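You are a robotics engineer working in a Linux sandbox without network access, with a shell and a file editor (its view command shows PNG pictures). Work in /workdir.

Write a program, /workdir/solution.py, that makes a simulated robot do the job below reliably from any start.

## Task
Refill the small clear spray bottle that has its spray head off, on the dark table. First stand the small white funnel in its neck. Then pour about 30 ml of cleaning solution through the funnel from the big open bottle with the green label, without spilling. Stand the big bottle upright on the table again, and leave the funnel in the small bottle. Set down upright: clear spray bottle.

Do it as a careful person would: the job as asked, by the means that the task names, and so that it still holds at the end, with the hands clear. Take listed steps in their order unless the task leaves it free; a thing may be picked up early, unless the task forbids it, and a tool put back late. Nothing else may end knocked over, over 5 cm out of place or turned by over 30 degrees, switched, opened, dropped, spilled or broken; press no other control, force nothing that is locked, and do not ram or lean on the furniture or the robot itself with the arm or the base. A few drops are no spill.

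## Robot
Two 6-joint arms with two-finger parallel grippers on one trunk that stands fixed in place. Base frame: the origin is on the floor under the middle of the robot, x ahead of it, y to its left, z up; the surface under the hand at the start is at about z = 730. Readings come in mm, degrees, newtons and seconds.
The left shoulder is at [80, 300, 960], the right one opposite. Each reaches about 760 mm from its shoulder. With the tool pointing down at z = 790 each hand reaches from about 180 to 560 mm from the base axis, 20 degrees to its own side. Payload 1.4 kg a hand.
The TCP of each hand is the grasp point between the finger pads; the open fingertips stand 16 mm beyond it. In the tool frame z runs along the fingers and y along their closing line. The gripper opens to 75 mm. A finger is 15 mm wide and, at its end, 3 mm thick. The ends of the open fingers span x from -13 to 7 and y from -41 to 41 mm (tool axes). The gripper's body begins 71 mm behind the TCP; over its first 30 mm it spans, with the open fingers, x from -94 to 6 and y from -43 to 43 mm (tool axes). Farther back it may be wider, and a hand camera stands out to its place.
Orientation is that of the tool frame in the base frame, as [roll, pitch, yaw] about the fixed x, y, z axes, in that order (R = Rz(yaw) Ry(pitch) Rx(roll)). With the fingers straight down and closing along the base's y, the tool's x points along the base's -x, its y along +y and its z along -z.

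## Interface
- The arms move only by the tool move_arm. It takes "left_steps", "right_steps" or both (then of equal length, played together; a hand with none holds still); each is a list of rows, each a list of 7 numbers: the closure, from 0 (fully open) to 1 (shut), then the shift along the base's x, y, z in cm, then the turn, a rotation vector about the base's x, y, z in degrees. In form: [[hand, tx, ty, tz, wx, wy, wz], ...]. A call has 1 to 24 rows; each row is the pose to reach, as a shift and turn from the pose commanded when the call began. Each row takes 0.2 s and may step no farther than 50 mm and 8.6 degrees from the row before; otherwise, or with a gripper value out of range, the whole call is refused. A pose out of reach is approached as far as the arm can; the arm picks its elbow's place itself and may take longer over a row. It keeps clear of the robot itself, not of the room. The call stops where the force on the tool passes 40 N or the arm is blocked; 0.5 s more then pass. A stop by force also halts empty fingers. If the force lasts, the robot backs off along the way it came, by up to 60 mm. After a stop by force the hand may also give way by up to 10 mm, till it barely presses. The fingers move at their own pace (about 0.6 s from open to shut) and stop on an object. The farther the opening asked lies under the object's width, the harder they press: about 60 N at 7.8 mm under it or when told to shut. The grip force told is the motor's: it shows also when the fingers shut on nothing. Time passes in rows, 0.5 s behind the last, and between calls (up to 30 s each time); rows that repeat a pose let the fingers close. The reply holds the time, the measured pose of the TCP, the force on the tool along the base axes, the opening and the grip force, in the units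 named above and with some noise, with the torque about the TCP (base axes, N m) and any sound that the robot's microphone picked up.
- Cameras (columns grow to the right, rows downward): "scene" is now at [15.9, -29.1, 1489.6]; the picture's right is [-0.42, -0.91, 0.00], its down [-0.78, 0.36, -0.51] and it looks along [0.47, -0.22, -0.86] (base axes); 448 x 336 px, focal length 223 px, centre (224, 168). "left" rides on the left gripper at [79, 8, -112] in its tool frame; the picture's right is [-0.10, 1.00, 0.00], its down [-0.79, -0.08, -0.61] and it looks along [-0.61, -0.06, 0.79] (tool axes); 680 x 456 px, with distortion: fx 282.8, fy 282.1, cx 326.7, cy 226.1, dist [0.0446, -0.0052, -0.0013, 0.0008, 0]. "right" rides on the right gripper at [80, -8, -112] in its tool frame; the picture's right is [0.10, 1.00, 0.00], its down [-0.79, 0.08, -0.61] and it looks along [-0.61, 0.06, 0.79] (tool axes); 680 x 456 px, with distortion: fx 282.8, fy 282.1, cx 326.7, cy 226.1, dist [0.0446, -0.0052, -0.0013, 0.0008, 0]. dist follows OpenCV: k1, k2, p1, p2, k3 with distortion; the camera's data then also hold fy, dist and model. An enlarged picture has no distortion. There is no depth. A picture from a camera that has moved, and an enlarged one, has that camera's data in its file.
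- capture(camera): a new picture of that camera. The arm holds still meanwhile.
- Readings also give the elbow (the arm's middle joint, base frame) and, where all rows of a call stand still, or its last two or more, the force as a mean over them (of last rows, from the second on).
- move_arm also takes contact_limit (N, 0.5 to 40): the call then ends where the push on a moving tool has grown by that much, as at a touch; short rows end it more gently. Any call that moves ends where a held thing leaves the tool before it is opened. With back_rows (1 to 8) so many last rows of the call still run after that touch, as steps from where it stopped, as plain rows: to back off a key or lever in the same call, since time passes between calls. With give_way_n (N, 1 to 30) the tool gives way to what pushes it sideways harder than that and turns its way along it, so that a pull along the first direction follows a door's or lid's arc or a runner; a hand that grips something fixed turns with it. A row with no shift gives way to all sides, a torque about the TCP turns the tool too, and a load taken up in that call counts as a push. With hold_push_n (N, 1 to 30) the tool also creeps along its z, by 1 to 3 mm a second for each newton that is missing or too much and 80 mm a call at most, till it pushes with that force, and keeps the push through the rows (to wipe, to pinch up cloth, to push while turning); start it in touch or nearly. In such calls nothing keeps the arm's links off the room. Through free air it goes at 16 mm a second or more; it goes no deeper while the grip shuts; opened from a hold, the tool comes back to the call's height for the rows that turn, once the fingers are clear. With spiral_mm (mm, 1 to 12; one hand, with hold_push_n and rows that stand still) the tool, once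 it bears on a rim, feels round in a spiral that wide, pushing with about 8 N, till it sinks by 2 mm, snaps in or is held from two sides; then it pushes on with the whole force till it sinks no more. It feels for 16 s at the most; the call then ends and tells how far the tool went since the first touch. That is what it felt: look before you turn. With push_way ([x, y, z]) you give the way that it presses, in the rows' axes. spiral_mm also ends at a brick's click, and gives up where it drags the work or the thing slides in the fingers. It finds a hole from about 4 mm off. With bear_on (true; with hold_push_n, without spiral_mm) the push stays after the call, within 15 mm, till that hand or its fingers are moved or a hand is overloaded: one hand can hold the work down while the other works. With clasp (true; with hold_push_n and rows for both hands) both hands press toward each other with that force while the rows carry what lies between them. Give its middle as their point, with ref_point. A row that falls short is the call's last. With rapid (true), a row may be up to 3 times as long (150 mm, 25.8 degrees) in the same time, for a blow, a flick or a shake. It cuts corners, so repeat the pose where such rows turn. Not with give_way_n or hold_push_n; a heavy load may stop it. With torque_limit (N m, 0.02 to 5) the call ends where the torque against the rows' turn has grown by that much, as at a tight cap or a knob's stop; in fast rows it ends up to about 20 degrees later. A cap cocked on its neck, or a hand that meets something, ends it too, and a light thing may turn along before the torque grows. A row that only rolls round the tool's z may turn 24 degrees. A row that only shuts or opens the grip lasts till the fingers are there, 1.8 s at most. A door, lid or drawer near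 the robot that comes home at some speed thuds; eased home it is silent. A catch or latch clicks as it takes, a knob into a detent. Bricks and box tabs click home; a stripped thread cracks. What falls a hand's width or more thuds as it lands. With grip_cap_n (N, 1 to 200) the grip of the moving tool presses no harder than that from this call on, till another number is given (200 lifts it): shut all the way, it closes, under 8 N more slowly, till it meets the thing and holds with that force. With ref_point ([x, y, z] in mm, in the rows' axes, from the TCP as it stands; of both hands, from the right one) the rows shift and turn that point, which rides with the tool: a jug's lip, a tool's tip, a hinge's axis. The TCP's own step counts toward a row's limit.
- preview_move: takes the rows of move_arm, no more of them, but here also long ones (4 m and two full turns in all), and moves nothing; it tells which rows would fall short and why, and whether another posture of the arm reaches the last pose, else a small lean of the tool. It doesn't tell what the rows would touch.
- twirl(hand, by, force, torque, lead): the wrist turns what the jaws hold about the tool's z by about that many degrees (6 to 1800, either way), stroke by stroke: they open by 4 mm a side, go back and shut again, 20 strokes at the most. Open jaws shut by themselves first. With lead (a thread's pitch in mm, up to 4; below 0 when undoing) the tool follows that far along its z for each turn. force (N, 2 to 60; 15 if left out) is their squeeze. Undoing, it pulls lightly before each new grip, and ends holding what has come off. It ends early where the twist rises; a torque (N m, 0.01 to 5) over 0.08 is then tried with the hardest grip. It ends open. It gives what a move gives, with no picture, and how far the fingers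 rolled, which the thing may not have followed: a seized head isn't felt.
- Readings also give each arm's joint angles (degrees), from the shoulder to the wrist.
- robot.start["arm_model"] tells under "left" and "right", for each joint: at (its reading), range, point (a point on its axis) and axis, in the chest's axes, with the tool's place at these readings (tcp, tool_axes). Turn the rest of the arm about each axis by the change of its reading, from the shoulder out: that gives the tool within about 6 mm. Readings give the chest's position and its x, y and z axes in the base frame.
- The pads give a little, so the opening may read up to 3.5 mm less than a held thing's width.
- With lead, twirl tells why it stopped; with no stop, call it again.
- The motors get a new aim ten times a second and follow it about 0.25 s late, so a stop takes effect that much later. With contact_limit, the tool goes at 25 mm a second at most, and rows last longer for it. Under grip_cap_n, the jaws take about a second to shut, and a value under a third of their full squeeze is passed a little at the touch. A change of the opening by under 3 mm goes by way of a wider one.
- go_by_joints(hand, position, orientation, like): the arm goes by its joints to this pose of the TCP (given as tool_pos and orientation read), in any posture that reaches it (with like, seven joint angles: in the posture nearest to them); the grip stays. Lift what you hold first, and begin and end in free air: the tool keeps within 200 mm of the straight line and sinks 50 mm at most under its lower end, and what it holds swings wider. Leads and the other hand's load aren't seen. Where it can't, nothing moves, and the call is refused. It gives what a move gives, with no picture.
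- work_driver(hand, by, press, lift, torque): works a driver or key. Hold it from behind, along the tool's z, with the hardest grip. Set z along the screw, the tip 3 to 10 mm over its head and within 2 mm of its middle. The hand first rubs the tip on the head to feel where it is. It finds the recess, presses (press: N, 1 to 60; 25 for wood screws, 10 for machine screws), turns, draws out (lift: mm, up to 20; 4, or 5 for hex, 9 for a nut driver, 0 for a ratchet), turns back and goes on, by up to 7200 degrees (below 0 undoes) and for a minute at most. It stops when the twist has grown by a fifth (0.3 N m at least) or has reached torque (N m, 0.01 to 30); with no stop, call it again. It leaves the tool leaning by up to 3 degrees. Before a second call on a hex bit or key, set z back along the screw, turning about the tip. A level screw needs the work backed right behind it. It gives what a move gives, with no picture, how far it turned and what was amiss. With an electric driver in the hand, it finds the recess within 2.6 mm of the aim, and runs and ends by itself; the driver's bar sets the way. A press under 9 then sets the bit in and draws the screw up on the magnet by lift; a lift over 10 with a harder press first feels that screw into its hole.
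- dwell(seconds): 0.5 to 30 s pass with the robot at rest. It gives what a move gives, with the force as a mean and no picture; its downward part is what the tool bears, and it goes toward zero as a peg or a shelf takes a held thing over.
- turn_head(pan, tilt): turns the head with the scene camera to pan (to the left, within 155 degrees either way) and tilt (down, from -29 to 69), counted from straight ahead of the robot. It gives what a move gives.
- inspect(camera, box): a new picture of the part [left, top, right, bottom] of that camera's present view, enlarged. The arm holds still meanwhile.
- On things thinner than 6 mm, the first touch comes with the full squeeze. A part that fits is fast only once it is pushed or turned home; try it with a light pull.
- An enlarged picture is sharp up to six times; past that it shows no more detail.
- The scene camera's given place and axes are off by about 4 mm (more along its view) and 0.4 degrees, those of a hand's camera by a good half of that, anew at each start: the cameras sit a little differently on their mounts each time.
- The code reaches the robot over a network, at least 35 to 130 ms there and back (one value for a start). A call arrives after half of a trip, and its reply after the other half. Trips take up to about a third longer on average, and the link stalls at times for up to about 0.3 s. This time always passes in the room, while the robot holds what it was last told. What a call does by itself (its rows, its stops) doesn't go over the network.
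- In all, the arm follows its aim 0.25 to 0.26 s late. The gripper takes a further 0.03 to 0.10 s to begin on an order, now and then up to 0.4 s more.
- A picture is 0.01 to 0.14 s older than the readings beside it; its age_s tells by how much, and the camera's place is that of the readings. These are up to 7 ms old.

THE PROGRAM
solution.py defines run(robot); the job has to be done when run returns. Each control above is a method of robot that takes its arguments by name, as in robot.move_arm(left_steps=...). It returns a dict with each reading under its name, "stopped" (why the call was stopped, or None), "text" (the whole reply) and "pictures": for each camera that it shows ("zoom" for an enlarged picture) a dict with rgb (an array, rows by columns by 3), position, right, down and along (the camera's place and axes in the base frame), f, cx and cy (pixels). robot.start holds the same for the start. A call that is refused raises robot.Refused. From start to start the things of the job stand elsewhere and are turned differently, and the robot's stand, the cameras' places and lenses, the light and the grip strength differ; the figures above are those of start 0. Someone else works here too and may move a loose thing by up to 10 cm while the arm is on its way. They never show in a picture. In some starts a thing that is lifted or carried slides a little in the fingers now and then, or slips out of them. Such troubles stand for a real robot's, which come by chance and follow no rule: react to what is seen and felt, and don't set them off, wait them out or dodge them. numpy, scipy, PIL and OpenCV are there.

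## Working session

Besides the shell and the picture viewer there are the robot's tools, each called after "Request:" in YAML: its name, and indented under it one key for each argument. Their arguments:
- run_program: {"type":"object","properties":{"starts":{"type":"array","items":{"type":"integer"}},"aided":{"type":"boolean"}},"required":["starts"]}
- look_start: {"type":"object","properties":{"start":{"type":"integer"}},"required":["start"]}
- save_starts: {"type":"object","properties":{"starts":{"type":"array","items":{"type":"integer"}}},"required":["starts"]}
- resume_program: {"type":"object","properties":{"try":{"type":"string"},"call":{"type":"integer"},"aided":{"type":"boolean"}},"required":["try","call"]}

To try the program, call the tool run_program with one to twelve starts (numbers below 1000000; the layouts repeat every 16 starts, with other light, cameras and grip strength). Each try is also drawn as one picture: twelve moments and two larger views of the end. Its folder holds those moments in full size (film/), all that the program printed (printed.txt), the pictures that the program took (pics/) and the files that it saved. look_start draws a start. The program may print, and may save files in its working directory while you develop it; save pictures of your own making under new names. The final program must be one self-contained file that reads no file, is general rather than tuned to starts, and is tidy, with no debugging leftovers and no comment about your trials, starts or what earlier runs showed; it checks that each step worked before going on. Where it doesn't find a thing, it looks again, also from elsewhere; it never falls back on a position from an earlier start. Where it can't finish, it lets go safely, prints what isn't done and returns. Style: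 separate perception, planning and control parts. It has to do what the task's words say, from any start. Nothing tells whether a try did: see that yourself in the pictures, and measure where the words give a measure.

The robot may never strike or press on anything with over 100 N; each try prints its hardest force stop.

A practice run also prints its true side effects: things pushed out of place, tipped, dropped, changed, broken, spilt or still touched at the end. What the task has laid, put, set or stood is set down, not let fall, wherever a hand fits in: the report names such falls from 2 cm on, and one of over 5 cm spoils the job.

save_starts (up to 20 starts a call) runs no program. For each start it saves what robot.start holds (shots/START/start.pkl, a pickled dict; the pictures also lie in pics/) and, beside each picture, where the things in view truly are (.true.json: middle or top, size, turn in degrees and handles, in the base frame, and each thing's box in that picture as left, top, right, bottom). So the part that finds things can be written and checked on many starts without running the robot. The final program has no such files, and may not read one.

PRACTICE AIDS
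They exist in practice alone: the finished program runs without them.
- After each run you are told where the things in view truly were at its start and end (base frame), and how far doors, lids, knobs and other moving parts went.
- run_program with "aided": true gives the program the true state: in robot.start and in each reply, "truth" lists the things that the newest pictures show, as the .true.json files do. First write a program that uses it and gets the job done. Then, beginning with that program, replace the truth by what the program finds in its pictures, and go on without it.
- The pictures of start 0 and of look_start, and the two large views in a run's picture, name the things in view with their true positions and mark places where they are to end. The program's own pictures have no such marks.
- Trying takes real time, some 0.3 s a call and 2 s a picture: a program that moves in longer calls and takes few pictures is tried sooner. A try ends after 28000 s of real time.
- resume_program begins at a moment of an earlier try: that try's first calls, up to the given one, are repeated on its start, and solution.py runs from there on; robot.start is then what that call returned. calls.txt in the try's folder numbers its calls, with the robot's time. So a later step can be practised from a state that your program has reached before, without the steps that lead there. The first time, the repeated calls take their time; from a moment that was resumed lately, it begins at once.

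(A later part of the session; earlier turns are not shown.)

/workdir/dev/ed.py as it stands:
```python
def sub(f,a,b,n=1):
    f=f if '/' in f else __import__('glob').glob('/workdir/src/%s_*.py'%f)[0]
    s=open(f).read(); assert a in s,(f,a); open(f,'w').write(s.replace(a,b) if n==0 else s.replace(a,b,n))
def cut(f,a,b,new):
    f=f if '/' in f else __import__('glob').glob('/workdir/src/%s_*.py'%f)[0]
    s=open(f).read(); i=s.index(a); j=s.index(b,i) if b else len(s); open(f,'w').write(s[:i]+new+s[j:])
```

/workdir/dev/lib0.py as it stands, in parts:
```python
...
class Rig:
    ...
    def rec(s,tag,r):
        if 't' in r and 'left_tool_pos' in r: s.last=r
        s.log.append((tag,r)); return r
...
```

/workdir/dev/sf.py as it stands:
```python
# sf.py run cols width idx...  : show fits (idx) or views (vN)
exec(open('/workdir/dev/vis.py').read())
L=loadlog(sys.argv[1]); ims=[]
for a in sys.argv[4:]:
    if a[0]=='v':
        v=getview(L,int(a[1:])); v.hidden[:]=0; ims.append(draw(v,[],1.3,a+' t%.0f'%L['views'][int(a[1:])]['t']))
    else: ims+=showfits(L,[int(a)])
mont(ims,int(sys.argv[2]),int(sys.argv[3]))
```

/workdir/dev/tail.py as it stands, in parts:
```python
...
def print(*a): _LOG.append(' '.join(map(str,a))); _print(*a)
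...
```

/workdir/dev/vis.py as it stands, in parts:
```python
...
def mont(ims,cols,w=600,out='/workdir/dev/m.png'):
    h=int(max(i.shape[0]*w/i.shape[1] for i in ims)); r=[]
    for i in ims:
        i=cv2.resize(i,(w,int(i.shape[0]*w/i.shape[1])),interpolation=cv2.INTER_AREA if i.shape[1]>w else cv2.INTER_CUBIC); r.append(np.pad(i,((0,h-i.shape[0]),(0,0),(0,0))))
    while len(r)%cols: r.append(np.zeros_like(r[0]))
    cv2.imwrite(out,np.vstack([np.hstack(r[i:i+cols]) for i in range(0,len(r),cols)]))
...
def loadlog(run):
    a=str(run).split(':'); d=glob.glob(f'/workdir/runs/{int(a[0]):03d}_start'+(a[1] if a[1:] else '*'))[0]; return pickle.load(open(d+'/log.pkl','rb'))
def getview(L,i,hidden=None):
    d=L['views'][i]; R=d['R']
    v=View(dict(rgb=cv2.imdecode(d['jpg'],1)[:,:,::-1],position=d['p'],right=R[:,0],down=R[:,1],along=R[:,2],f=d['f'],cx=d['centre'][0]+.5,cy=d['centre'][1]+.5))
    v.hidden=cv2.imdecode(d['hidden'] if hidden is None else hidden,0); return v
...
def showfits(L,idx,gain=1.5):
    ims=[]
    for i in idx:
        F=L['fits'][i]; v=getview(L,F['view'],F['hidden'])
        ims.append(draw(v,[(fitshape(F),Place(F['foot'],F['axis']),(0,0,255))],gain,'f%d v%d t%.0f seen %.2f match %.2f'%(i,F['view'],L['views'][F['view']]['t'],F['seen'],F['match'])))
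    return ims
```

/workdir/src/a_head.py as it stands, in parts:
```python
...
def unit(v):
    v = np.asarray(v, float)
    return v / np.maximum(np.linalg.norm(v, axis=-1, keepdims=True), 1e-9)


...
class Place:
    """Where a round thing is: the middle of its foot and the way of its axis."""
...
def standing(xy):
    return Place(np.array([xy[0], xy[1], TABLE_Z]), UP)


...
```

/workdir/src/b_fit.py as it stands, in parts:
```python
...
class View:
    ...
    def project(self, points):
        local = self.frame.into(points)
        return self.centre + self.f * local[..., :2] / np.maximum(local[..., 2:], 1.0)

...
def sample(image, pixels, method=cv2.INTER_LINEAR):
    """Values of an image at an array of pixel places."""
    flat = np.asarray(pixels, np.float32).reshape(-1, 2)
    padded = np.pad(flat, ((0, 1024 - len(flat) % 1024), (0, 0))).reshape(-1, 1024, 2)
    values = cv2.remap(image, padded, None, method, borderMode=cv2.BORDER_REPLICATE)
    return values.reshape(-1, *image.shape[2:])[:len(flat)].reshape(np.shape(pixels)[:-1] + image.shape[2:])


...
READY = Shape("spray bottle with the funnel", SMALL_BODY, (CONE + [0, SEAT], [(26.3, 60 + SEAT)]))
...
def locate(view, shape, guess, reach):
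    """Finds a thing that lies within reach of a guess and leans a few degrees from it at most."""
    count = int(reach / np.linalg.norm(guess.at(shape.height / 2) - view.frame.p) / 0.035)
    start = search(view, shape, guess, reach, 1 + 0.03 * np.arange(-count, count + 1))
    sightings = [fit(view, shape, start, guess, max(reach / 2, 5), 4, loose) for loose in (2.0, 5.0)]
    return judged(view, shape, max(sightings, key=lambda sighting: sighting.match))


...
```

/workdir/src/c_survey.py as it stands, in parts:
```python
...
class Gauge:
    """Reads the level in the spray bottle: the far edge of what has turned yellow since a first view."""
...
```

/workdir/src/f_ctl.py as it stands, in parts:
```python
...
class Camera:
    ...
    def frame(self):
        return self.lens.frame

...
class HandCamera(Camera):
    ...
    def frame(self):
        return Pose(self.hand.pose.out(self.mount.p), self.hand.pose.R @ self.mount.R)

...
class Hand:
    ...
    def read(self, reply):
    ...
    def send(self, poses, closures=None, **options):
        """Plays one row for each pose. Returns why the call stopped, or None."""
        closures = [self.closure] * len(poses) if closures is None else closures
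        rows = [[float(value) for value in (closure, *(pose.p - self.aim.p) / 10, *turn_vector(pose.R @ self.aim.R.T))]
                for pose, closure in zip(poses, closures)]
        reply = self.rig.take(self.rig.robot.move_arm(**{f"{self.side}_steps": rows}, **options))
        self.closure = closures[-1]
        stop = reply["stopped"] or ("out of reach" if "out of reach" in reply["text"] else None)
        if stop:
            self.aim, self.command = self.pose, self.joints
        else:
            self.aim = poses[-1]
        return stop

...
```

```bash
cd /workdir; cut -c1-200 runs/021_start43/log.txt | head -14; echo; cut -c1-200 runs/021_start41/log.txt | sed -n 6,125p | grep -v "level 0.0"; grep -c "level 0.0" runs/021_start41/log.txt
```

```text
  6.2 #13 f28 v2 survey [('spray bottle', [567.0, -75.0]), ('capped bottle', [683.0, -215.0]), ('capped bottle', [627.0, -223.0]), ('solution bottle', [759.0, -224.0]), ('funnel', [591.0, 43.0])]
  6.2 #13 f28 v2 plan ['left', '23 Grip(yaw=(-15), pitch=48, height=57.0, pad=(-4, 0, 0))', '28 -30']
 21.6 #14 f28 v2 travel left [ 293.2  295.9 1129. ] lag [-0.1 -0.3 -0.1  0.3 -0.  -0.4]
 21.6 #15 f29 v3 calibrate True [  80.3    5.5 -110.9] s1.00 m0.97
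 26.4 #16 f29 v3 travel left [588.1  45.3 895.9] lag [-0.1 -0.2 -0.1  0.3  0.2  0.2]
 26.4 #17 f31 v4 sight left funnel [581.7  34.9 718.8] [3.8 0.9] s0.28 m1.00 F[588, 36, 760] t0
Trouble: the funnel isn't where it was.
 36.6 #22 f35 v6 travel left [ 223.6  296.6 1090.5] lag [-0.4 -0.6  0.2 -0.   0.1 -0.3]
Trouble: the funnel or a bottle can't be seen.
Trouble: the funnel or a bottle can't be seen.
Trouble: the funnel or a bottle can't be seen.
Trouble: the funnel or a bottle can't be seen.
Trouble: the funnel or a bottle can't be seen.
Trouble: the funnel or a bottle can't be seen.

 32.8 #18 f26 v3 travel right [199.8  -2.9 902.2] lag [-0.  -0.3  0.3 -0.4  0.1 -0. ]
 32.8 #19 f28 v4 sight right funnel [197.6  22.7 729.4] [-1.  -3.6] s1.00 m1.00 F[203, -4, 760] t0
Trouble: the funnel seems to have been moved.
 39.1 #21 f28 v4 travel right [ 223.8 -295.2 1089.4] lag [ 0.  -0.3  0.2  0.   0.1 -0.1]
 40.2 #32 f53 v6 survey [('spray bottle', [483.0, -193.0]), ('capped bottle', [509.0, -273.0]), ('capped bottle', [452.0, -281.0]), ('funnel', [203.0, -2.0]), ('solution bottle', [697.0, -333.0])]
 40.2 #32 f53 v6 plan None
 40.2 #32 f53 v6 plan ['left', '4 Grip(yaw=(-15), pitch=110, height=61.0, pad=(-4, 0, 0))', array([ 60.6, -35. ,   0. ])]
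 58.7 #33 f53 v6 travel left [ 294.2  296.3 1129.4] lag [-0.5 -0.2 -0.1  0.1 -0.5 -0.6]
 58.7 #34 f54 v7 calibrate True [  74.4    8.2 -109.7] s1.00 m0.95
 64.1 #35 f54 v7 travel left [199.1  -1.6 903. ] lag [ 0.1  0.1 -0.4  0.3  0.2  0.1]
 64.1 #36 f56 v8 sight left funnel [206.   -9.9 729.4] [-1.8  0.4] s1.00 m1.00 F[203, -4, 760] t0
 66.2 #38 f58 v9 sight left funnel [204.6 -10.4 729.1] [-2.3  0.4] s1.00 m1.00 F[203, -4, 760] t0
 67.8 #40 f60 v10 sight left funnel [203.6 -11.  729.6] [-2.4  0.6] s1.00 m0.96 F[203, -4, 760] t0
 69.3 #42 f62 v11 sight left funnel [204.  -10.2 729.7] [-2.4  0.7] s1.00 m0.99 F[203, -4, 760] t0
 73.0 #45 f64 v12 held [-6.5 -0.1  5.1] [ 22.3  -0.5 -52.8] s0.66 m1.00 open 49.4 8.3 | at [204.5 -10.2 758. ] t5.5 F[203, -4, 760] t0
 77.0 #48 f66 v13 held [-6.5 -0.1  5.3] [ 22.6  -0.5 -52.6] s0.66 m1.00 open 49.4 8.5 | at [264.2 -45.8 769.8] t5.6 F[263, -40, 772] t1
 77.0 #49 f68 v14 held [-6.5 -0.1  5.2] [ 22.6  -0.6 -52.6] s0.66 m1.00 open 49.4 8.5 | at [264.2 -45.8 769.9] t5.5 F[263, -40, 771] t1
 92.0 #56 f68 v14 travel left [ 223.2  296.7 1091.8] lag [-0.4 -0.4 -0.3  0.3  0.1 -0.3]
 93.0 #67 f93 v16 survey [('spray bottle', [483.0, -193.0]), ('capped bottle', [509.0, -273.0]), ('funnel', [261.0, -38.0]), ('capped bottle', [452.0, -281.0]), ('solution bottle', [697.0, -333.0])]
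 93.0 #67 f93 v16 plan ['right', '27 Grip(yaw=(75), pitch=70, height=57.0, pad=(-4, 0, 0))', '27 -15']
112.6 #68 f93 v16 travel right [260.6 -42.8 894.4] lag [-0.2  0.1  0.2 -0.  -0.   0. ]
112.6 #69 f95 v17 sight right funnel [265.7  -7.2 734.6] [-3.4 -1. ] s1.00 m0.69 F[261, -40, 760] t0
114.7 #71 f97 v18 sight right funnel [260.9 -10.5 737.8] [-3.  -4.1] s1.00 m0.79 F[261, -40, 760] t0
116.5 #73 f99 v19 sight right funnel [260.1 -14.7 741. ] [-3.5 -4.1] s1.00 m0.92 F[261, -40, 760] t0
118.0 #75 f101 v20 sight right funnel [258.8 -17.2 741.1] [-3.4 -2.9] s1.00 m0.91 F[261, -40, 760] t0
121.7 #78 f103 v21 held [-5.1 -0.1  0.6] [-20.4  -0.  -53.6] s0.75 m0.94 open 49.6 7.7 | at [258.1 -18.  770.8] t4.6 F[262, -40, 760] t0
130.2 #81 f103 v21 travel right [ 478.2 -192.9  912.4] lag [ 0.2 -0.   0.1 -0.2  0.  -0.2]
130.2 #82 f105 v22 held [-5.  -0.1  0.5] [-20.5  -0.  -53.5] s0.75 m0.92 open 49.6 7.5 | at [ 482.9 -191.8  886.7] t0.1 F[477, -196, 880] t4
130.2 #82 f107 v22 tip [-6.1 -2.7 26.1] small [ 498.4 -188.6  737.5] [-4.5 -0.3] s0.97 m0.96 S[481, -194, 777] t0
132.4 #84 f109 v23 held [-5.1 -0.1  0.6] [-20.3  -0.  -53.6] s0.75 m0.93 open 49.6 7.3 | at [ 487.6 -189.   880.4] t4.6 F[482, -196, 871] t1
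132.4 #84 f111 v23 tip [ 1.5 -2.3 16.4] small [ 497.3 -186.1  740.4] [-4.6 -0.2] s0.99 m0.92 S[481, -194, 777] t0
134.0 #86 f113 v24 held [-4.9 -0.1  0.3] [-20.5   0.1 -53.5] s0.75 m0.93 open 49.6 7.6 | at [ 486.  -187.   872.7] t4.6 F[481, -194, 864] t1
134.0 #86 f115 v24 tip [ 0.3 -0.6  9.5] small [ 496.1 -185.9  739.6] [-4.4 -0.3] s0.96 m0.90 S[481, -194, 777] t0
136.2 #88 f117 v25 held [-4.7 -0.1  0. ] [-20.6   0.  -53.5] s0.74 m0.84 open 49.6 7.9 | at [ 488.7 -186.3  855.1] t4.6 F[484, -191, 846] t1
136.2 #88 f119 v25 tip [ 0.8  1.2 -8.6] small [ 494.7 -188.1  739.9] [-2.9  0.6] s0.96 m0.95 S[482, -193, 778] t2
138.2 #90 f121 v26 held [-5.1 -0.1  0.6] [-20.5  -0.  -53.5] s0.75 m0.85 open 49.6 8.0 | at [ 491.2 -185.7  839.6] t3.2 F[486, -192, 831] t1
138.2 #90 f123 v26 tip [  2.3   0.6 -23.9] small [ 493.5 -187.1  739.5] [-2.4  0.6] s0.90 m0.94 S[483, -193, 778] t2
147.1 #94 f123 v26 travel right [ 227.  -295.4 1090. ] lag [-0.6 -0.1  0.2 -0.6 -0.6 -0.7]
148.2 #105 f152 v28 survey [('capped bottle', [509.0, -273.0]), ('capped bottle', [452.0, -281.0]), ('solution bottle', [697.0, -333.0]), ('spray bottle with the funnel', [483.0, -193.0])]
148.2 #105 f152 v28 plan ['right', '21 Grip(yaw=(5), pitch=25, height=78, pad=(-3, 0, 0))', '26 Pour(yaw=(-90), skew=-15)', '30 [257.5  33.1 886.3]']
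172.4 #106 f152 v28 travel left [338.4 -54.  826.7] lag [-0.5 -0.  -0.6  0.6 -0.1 -0.4]
172.4 #107 f156 v29 sight left spray bottle with the funnel [ 482.  -204.5  745.8] [-3.4  0.4] s1.00 m0.80 (rigid 0.75 cone 0.76 body 0.80) S[481, -194, 777] t0
177.0 #108 f156 v29 travel right [ 549.1 -344.6  903.2] lag [ 0.3  0.5 -0.3  0.   0.3  0.1]
177.0 #109 f158 v30 sight right solution bottle [ 706.3 -339.6  756.2] [-3.8  1.8] s1.00 m0.78 B[693, -333, 808] t0
180.8 #111 f160 v31 sight right solution bottle [ 701.4 -337.1  756.6] [-5.   1.4] s0.62 m0.75 B[693, -333, 808] t0
182.9 #113 f162 v32 sight right solution bottle [ 696.  -336.3  755.6] [-5.4  1.8] s0.87 m0.65 B[693, -333, 808] t0
184.4 #114 f162 v32    go err [-1.9 -0.5 -7.4] [0.2 1.1 0. ]
184.4 #115 f164 v33 sight right solution bottle [ 695.4 -335.2  758.2] [-5.4  1.8] s1.00 m0.72 B[693, -333, 808] t0
186.2 #118 f168 v35 sight right solution bottle [ 694.8 -335.1  754.2] [-4.7  1.9] s0.83 m0.64 B[693, -333, 808] t0
188.3 #120 f170 v36 sight right solution bottle [ 693.7 -334.5  753.4] [-5.2  2.2] s0.57 m0.78 B[693, -333, 808] t0
191.8 #123 f172 v37 held [ 2.  -0.5 -2.6] [-51.2  -0.4 -25.8] s0.34 m0.96 open 62.6 52.8 | at [ 685.1 -333.1  830.6] t6.9 B[693, -333, 808] t0
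197.6 #127 f174 v38 held [ 1.9 -0.6 -3.3] [-51.2  -0.2 -25.7] s0.34 m0.97 open 62.6 52.5 | at [ 618.3 -329.4  966.4] t7.3 B[627, -326, 940] t0
207.5 #129 f174 v38 travel right [ 581.9 -146.   916.9] lag [ 0.1  0.7 -1.1  0.7 -0.1  0.1]
207.5 #130 f176 v39 held [ 1.1 -0.1 -1.3] [-51.7   0.1 -24.7] s0.36 m0.93 open 62.6 53.1 | at [ 581.4 -144.6  918. ] t63.5 B[578, -151, 905] t63
209.9 #133 f184 v41 held [ 1.  -0.  -1.1] [-51.9   0.1 -24.3] s0.37 m0.98 open 62.6 52.9 | at [ 585.3 -144.3  931.7] t65.6 B[584, -148, 917] t65
211.7 #136 f192 v43 held [ 1.  -0.  -1.1] [-51.9   0.1 -24.3] s0.37 m0.98 open 62.6 52.8 | at [ 581.9 -151.2  929.6] t65.3 B[581, -154, 915] t64
217.1 #140 f200 v45 held [ 1.4 -0.1 -0.6] [-51.9   0.  -24.2] s0.38 m1.00 open 62.6 52.6 | at [ 484.5 -108.7  891.7] t71.1 B[485, -114, 879] t69
217.1 #140 f200 v45 rim [ 486.5 -193.7  862.2] [-4.5 -1. ] F[481, -194, 828] t3 centre-rim [-2.1 84.8 29.6]
217.1 #141 f204 v46 sight left spray bottle with the funnel [ 481.7 -203.9  746.2] [-3.2  0.3] s1.00 m0.81 (rigid 0.77 cone 0.80 body 0.81) S[481, -194, 777] t0
242.9 #181 f206 v66    go err [3.2 1.  6.3] [ 0.8 -0.8  0. ]
245.5 #185 f206 v68    go err [3.  3.2 5.9] [ 0.8 -1.   0.4]
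247.0 #187 f206 v69    go err [2.5 4.3 7.5] [ 1.1 -1.   0.3]
256.9 #196 f206 v73    go err [2.9 3.4 7.7] [ 1.3 -1.1  0.3]
263.9 #201 f206 v75    go err [1.6 2.6 7.8] [ 1.2 -0.7  0.4]
266.7 #205 f206 v77    go err [3.4 3.4 7.5] [ 1.6 -1.2  0.4]
Trouble: too little runs out of the solution bottle.
273.8 #208 f206 v78    go err [2.9 3.1 6.4] [ 1.1 -1.1  0.1]
277.0 #209 f206 v78    go err [3.6 1.5 8.5] [ 1.1 -1.6 -0.3]
287.1 #211 f206 v78 travel right [ 650.8 -338.3  964.9] lag [-0.2 -0.9 -0.6 -1.  -0.4  0. ]
287.1 #212 f208 v79 held [ 2.  -0.7 -3.2] [-51.   -0.4 -26. ] s0.34 m1.00 open 62.4 51.7 | at [ 647.1 -339.3  964. ] t4.4 B[655, -335, 941] t3
290.3 #213 f208 v79    go err [ 4.7 -0.  13.9] [ 0.3 -1.9 -0. ]
290.3 #214 f210 v80 held [ 2.2 -0.6 -3.5] [-50.9  -0.5 -26.3] s0.34 m1.00 open 62.4 51.3 | at [ 687.5 -330.   884.2] t7.6 B[696, -330, 860] t0
299.7 #219 f210 v80    go err [ -6.8   0.2 -13.4] [ 0.3  2.7 -0.3]
305.0 #220 f210 v80 travel right [ 222.5 -294.6 1091. ] lag [ 0.4  0.1 -0.5  0.9  0.3  0.3]
310.2 #221 f210 v80 travel left [ 222.4  293.5 1089.7] lag [ 0.7 -0.7  0.4  0.1  0.2  0.2]
Trouble: the funnel or a bottle can't be seen.
Trouble: the funnel or a bottle can't be seen.
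Trouble: the funnel or a bottle can't be seen.
Trouble: the funnel or a bottle can't be seen.
Trouble: the funnel or a bottle can't be seen.
Trouble: the funnel or a bottle can't be seen.
Trouble: the funnel or a bottle can't be seen.
Trouble: the funnel or a bottle can't be seen.
Not done: the funnel isn't seen in the spray bottle; only 0 ml have been poured.
31
```

View /workdir/runs/021_start41/film.png

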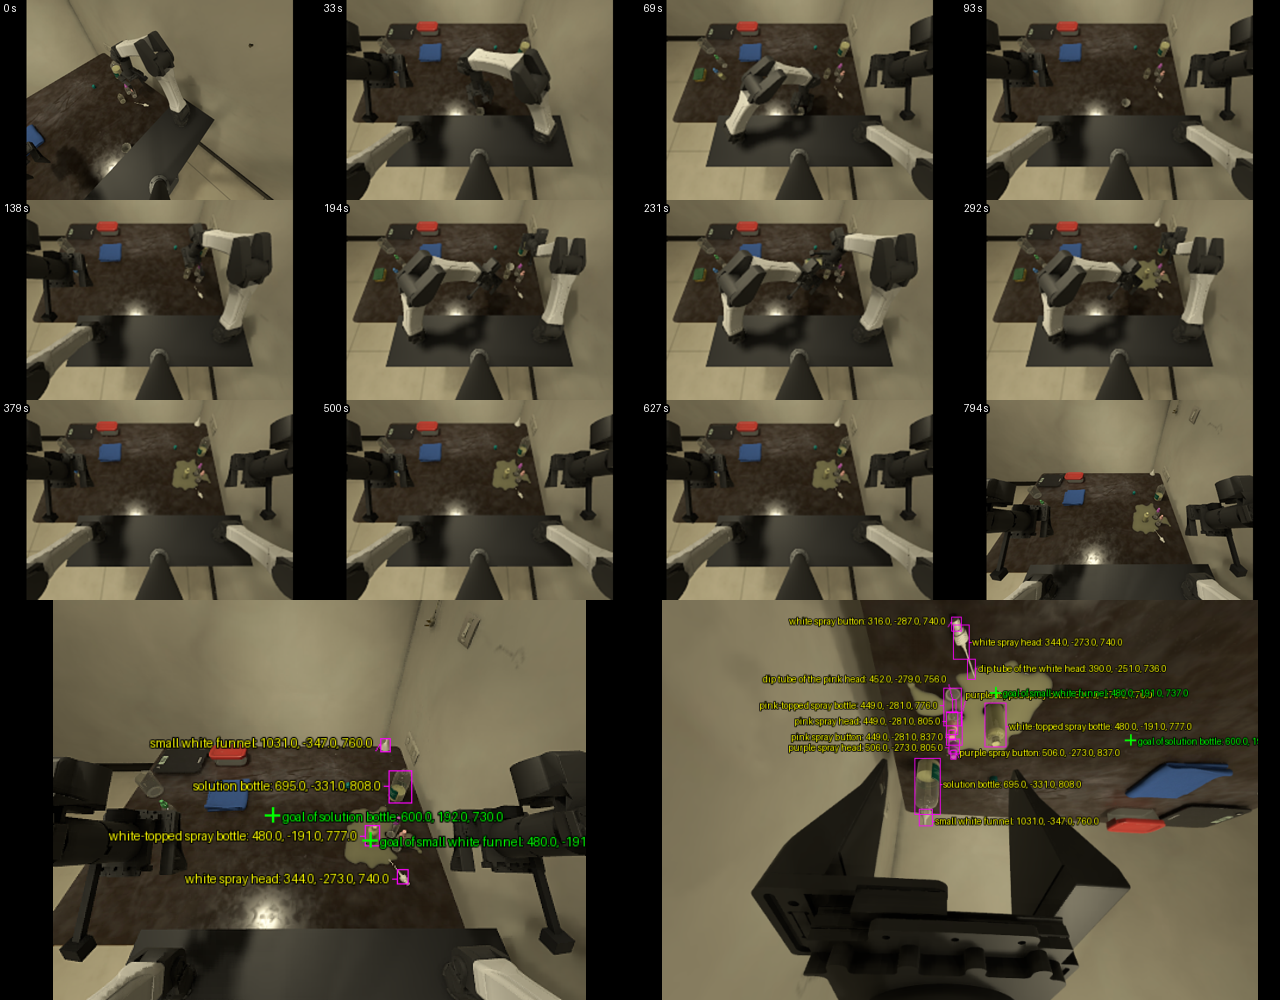

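```bash
cd /workdir; cat > dev/tr.py <<'E'
# tr.py run:start call0 call1 : truth of F,S,B over calls
exec(open('/workdir/dev/vis.py').read())
L=loadlog(sys.argv[1]); N={'small white funnel':'F','white-topped spray bottle':'S','solution bottle':'B'}
for i,(n,k,r) in enumerate(L['calls']):
    if int(sys.argv[2])<=i<=int(sys.argv[3]) and n=='inspect':
        print(i+1,r['t'],k['camera'],' '.join('%s%s t%d'%(N[t['name']],[int(x) for x in t['centre']],t['tilt']) for t in r.get('truth',[]) if t['name'] in N),r['left_wrist_force'],r['right_wrist_force'])
E
python3 dev/tr.py 21:41 138 206 | awk 'NR%2==1'; python3 dev/sf.py 21:41 3 430 v46 v52 v58 v60 v62 v64 v66 v68 v70
```

```text
Traceback (most recent call last):
  File "/workdir/dev/tr.py", line 6, in <module>
    print(i+1,r['t'],k['camera'],' '.join('%s%s t%d'%(N[t['name']],[int(x) for x in t['centre']],t['tilt']) for t in r.get('truth',[]) if t['name'] in N),r['left_wrist_force'],r['right_wrist_force'])
              ~^^^^^
KeyError: 't'
```

View /workdir/dev/m.png

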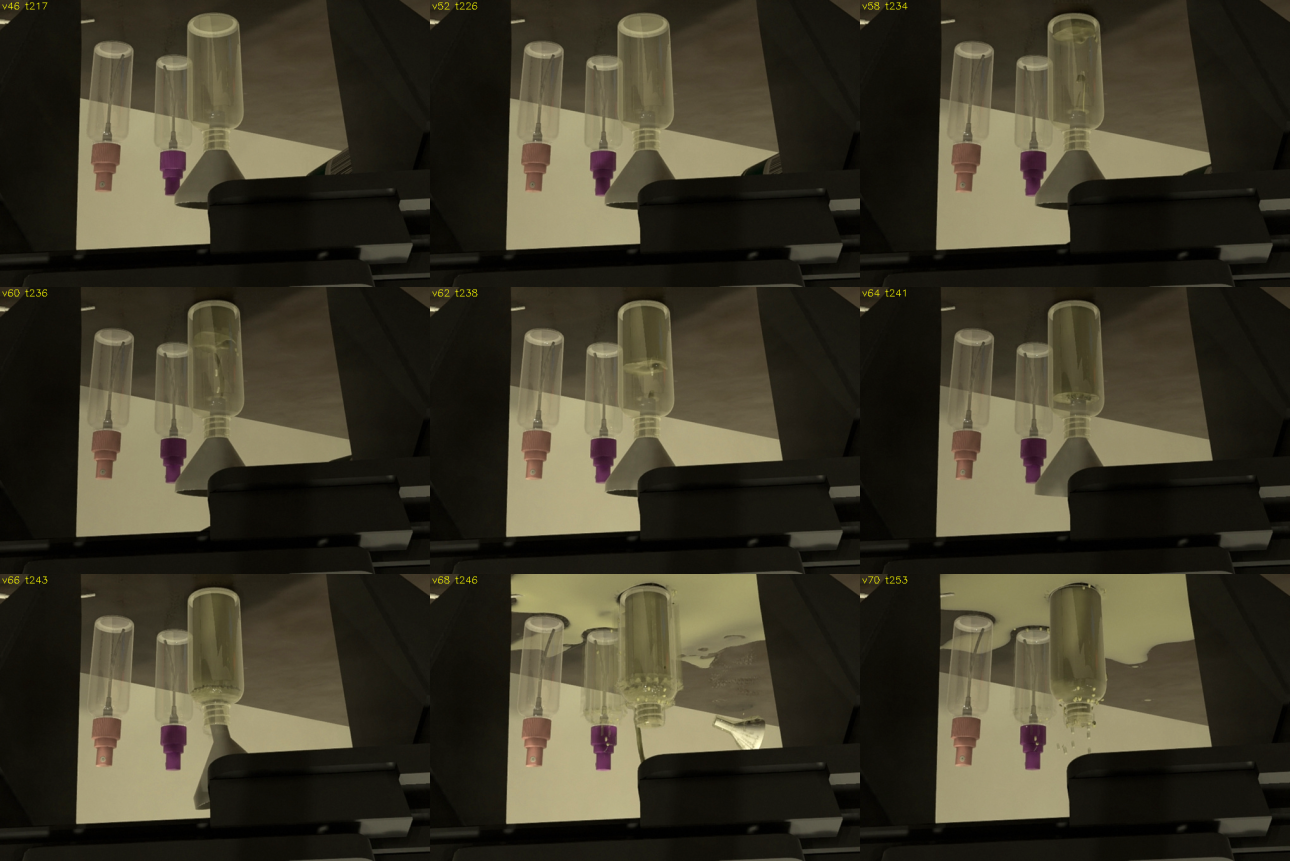

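```bash
cd /workdir; sed -i "s/print(i+1,r\['t'\],/print(i+1,/; s/,r\['left_wrist_force'\],r\['right_wrist_force'\])/)/" dev/tr.py; python3 dev/tr.py 21:41 138 190 | awk 'NR%2==1'; cat dev/t8.py | head -40; cat > /tmp/v.py <<'E'
exec(open('/workdir/dev/vis.py').read())
ims=[]
for run,first,vs in (('21:41',47,(57,58,59,60,61,62,63)),('17',None,None)):
    L=loadlog(run)
    if first is None:
        idx=[i for i,v in enumerate(L['views']) if v['cam']=='left' and v['t']>124]; first=idx[1]; vs=idx[11:28:3]+[idx[-1]]
    F=[f for f in L['fits'] if f['view']<=first and f['shape']==READY.name][-1]; pl=Place(F['foot'],F['axis'])
    v0=getview(L,first); e=unit(np.cross(pl.axis,pl.foot-v0.frame.p))
    P=pl.foot+np.arange(-26,26,.33)[None,:,None]*e+np.arange(95,-12,-.33)[:,None,None]*pl.axis
    r0=sample(v0.rgb,v0.project(P)); row=[]
    for i in vs[:7]:
        v=getview(L,i); r=sample(v.rgb,v.project(P)); d=np.log(r+6)-np.log(r0+6); d=cv2.GaussianBlur(d,(0,0),1.5)
        ch=d[...,1]-d[...,2]
        row.append(np.vstack([np.clip(r[...,::-1]*1.6,0,255),np.repeat(np.clip(128+250*d[...,1:2],0,255),3,2),np.repeat(np.clip(128+500*ch[...,None],0,255),3,2)]))
    ims.append(np.hstack(row).astype('u1'))
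cv2.imwrite('/workdir/dev/m.png',cv2.resize(np.hstack(ims),None,fx=.72,fy=.72,interpolation=cv2.INTER_AREA))
E
python3 /tmp/v.py
```

```text
140 right F[481, -194, 828] t3 S[481, -194, 777] t0 B[485, -114, 879] t69
142 left F[481, -194, 828] t3 S[481, -194, 777] t0 B[485, -114, 879] t69
146 left F[481, -194, 828] t3 S[481, -194, 777] t0 B[486, -113, 879] t71
150 left F[481, -194, 828] t3 S[481, -194, 777] t0 B[484, -111, 875] t73
154 left F[481, -194, 828] t3 S[481, -194, 777] t0 B[485, -113, 878] t75
158 left F[481, -194, 828] t3 S[481, -194, 777] t0 B[487, -113, 878] t78
162 left F[481, -194, 828] t3 S[481, -194, 777] t0 B[486, -113, 877] t80
166 left F[481, -194, 828] t3 S[481, -194, 777] t0 B[487, -113, 880] t81
170 left F[481, -194, 828] t3 S[481, -194, 777] t0 B[486, -112, 881] t84
174 left F[481, -194, 828] t3 S[481, -194, 777] t0 B[488, -113, 884] t86
178 left F[482, -195, 834] t5 S[481, -194, 777] t0 B[489, -112, 887] t88
182 left F[484, -191, 839] t13 S[481, -194, 777] t0 B[490, -112, 893] t91
186 left F[879, -366, 775] t146 S[480, -191, 777] t0 B[490, -110, 896] t93
191 left F[1031, -347, 760] t180 S[480, -191, 777] t0 B[489, -111, 892] t91
exec(open('/workdir/dev/vis.py').read())
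L=loadlog(12); v=getview(L,0); S=standing([318,-72])
s=locate(v,READY,S,25); print(s.seen,s.match,s.place.foot,s.place.axis)
G=Gauge(v,s.place); im=np.zeros((600,900,3),'u1')
for i in range(1,18):
    w=getview(L,i); t0=time.time(); l=G.level(w); ch=np.median(G.yellow(w)-G.first,1); fall=-ndimage.gaussian_filter1d(ch,4,order=1)*10
    print(i,L['views'][i]['t'],l,'%.2f %.2f %.3fs'%(ch.max(),fall.max(),time.time()-t0))
    cv2.polylines(im,[np.c_[np.arange(len(ch))*3,450-ch*400].astype(np.int32)],False,(50+12*i,255-12*i,(i*80)%255),1)
mont([im,draw(v,[(READY,s.place,(0,0,255))])],2,800)
```

View /workdir/dev/m.png

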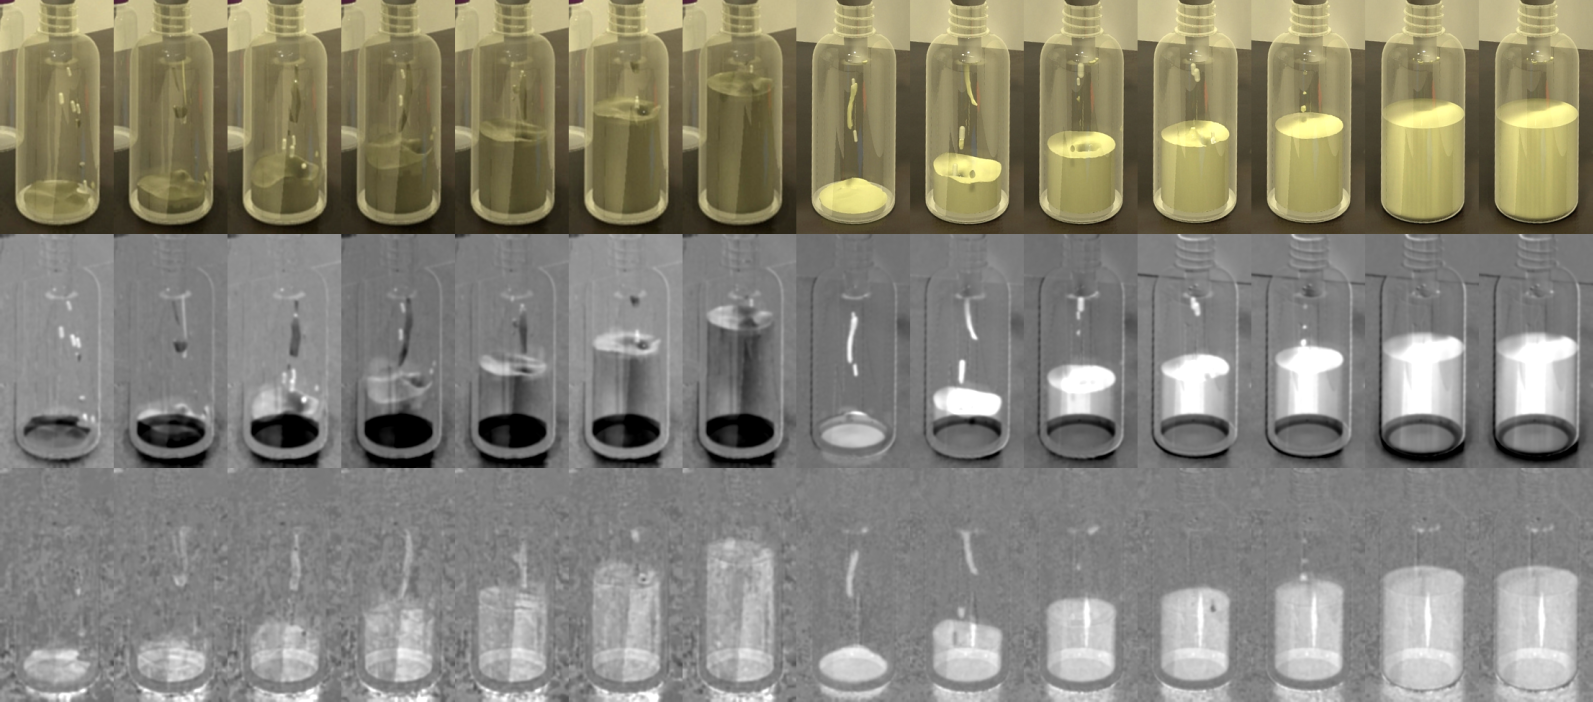

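```bash
cd /workdir; python3 dev/tr.py 21:43 14 24; python3 - <<'E'
exec(open('/workdir/dev/vis.py').read())
L=loadlog('21:43')
for i in range(29,35):
    F=L['fits'][i]; print(i,F['view'],F['foot'],np.degrees(F['axis'][:2]),'%.2f %.2f'%(F['seen'],F['match']))
for n,k,r in L['calls'][15:22]:
    if n=='move_arm': print(r['t'],r['left_tool_pos'],r['left_orientation'],r['left_wrist_force'],len(k['left_steps']),np.round(k['left_steps'][-1],1), r['text'][-100:].replace('\n',' ')[:0])
ims=showfits(L,[30,32,34])
for f in sorted(glob.glob('runs/021_start43/film/*'))[:3]: ims.append(cv2.imread(f))
print(sorted(glob.glob('runs/021_start43/film/*'))[:3])
mont(ims,3,480)
E
```

```text
15 left F[588, 36, 760] t0 S[564, -82, 777] t0 B[753, -231, 808] t0
17 left F[588, 36, 760] t0 S[564, -82, 777] t0 B[753, -231, 808] t0
19 left F[640, -23, 748] t73 S[564, -82, 777] t0 B[753, -231, 808] t0
20 left F[652, -37, 746] t70 S[564, -82, 777] t0 B[753, -231, 808] t0
24 scene F[652, -37, 746] t69 S[564, -82, 777] t0 B[753, -231, 808] t0
25 scene F[652, -37, 746] t69 S[564, -82, 777] t0 B[753, -231, 808] t0
29 3 [581.73  34.92 718.77] [3.81 0.91] 0.28 1.00
30 3 [581.73  34.92 718.77] [3.8 0.9] 0.28 1.00
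31 4 [580.83  22.95 728.78] [4.54 2.27] 1.00 0.21
32 4 [580.71  22.23 728.49] [4.57 3.12] 1.00 0.20
33 5 [595.09  -5.76 718.15] [1.84 5.01] 1.00 0.26
34 5 [592.95  -1.44 718.85] [1.7  2.71] 1.00 0.22
26.4 [588.1, 45.3, 895.9] [-180.0, 42.0, 165.4] [-5.8, 4.0, -0.4] 20 [  0.   29.3 -25.3 -23.7   1.9  15.8 -15.2] 
28.7 [584.7, 37.7, 829.9] [-177.6, 38.8, 166.5] [-1.2, 1.0, 1.6] 7 [ 0.  -0.4 -0.6 -7.  -1.   4.   0.2] 
31.6 [545.2, 50.1, 876.2] [-177.5, 38.6, 166.3] [5.5, -2.9, -0.3] 9 [ 0.  -4.   1.4  6.1  0.  -0.7  0.3] 
36.6 [223.6, 296.6, 1090.5] [179.8, 30.4, -179.9] [0.2, -1.3, 1.7] 21 [  0.  -32.1  24.5  20.7   2.9   8.6  14.6] 
['runs/021_start43/film/00_0s.png', 'runs/021_start43/film/01_29s.png', 'runs/021_start43/film/02_68s.png']
```

View /workdir/dev/m.png

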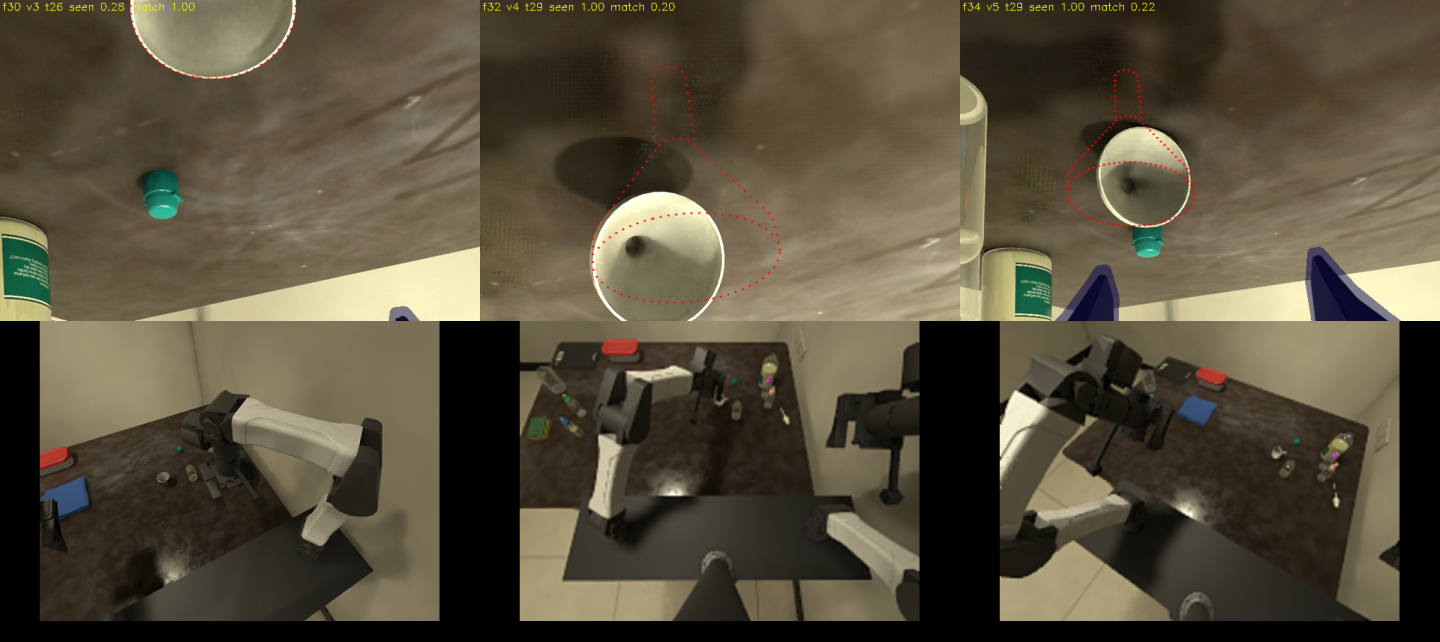

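```bash
cd /workdir
cat > dev/gd.py <<'E'
# gauge datasets
exec(open('/workdir/dev/vis.py').read())
def pours(run):
    L=loadlog(run)
    if run=='12':
        v=getview(L,0); return locate(v,READY,standing([318,-72]),25).place,[getview(L,i) for i in range(0,18)],[L['views'][i]['t'] for i in range(18)]
    V=L['views']; used={f['view'] for f in L['fits']}
    idx=[i for i,v in enumerate(V) if v['cam'] in('left','right') and i not in used]
    idx=[i for i in idx if V[i]['cam']==V[idx[len(idx)//2]]['cam']]
    if run!='17': idx=[idx[0]-1]+idx
    F=[f for f in L['fits'] if f['view']<=idx[0] and f['shape'] in (READY.name,"bottle's body","filled bottle's body")][-1]
    return Place(F['foot'],F['axis']),[getview(L,i) for i in idx],[V[i]['t'] for i in idx]
E
cat > /tmp/v.py <<'E'
exec(open('/workdir/dev/gd.py').read())
ims=[]
for run,pick in (('21:41',(5,10,12,14,16)),('17',(5,10,14,20,25)),('12',(1,5,8,12,17))):
    pl,vs,ts=pours(run); G=Gauge(vs[0],pl); im=np.zeros((420,900,3),'u1')
    f=lambda v: np.log(sample(cv2.GaussianBlur(v.rgb,(0,0),1),v.project(G.points))+8)
    for k,j in enumerate(pick):
        d=f(vs[j])-f(vs[0]); 
        for c,w in (((255,128,0),[0,1,-1]),((0,0,255),[-1,1,0]),((0,255,0),[0,.3,0])):
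            ch=np.median(d@w,1); cv2.polylines(im,[np.c_[np.arange(len(ch))*3,70+k*80-ch*300].astype(np.int32)],False,c,1)
        cv2.line(im,(0,70+k*80),(900,70+k*80),(80,80,80))
    ims.append(im)
mont(ims,2,800)
E
python3 /tmp/v.py
```

```text
(no output)
```

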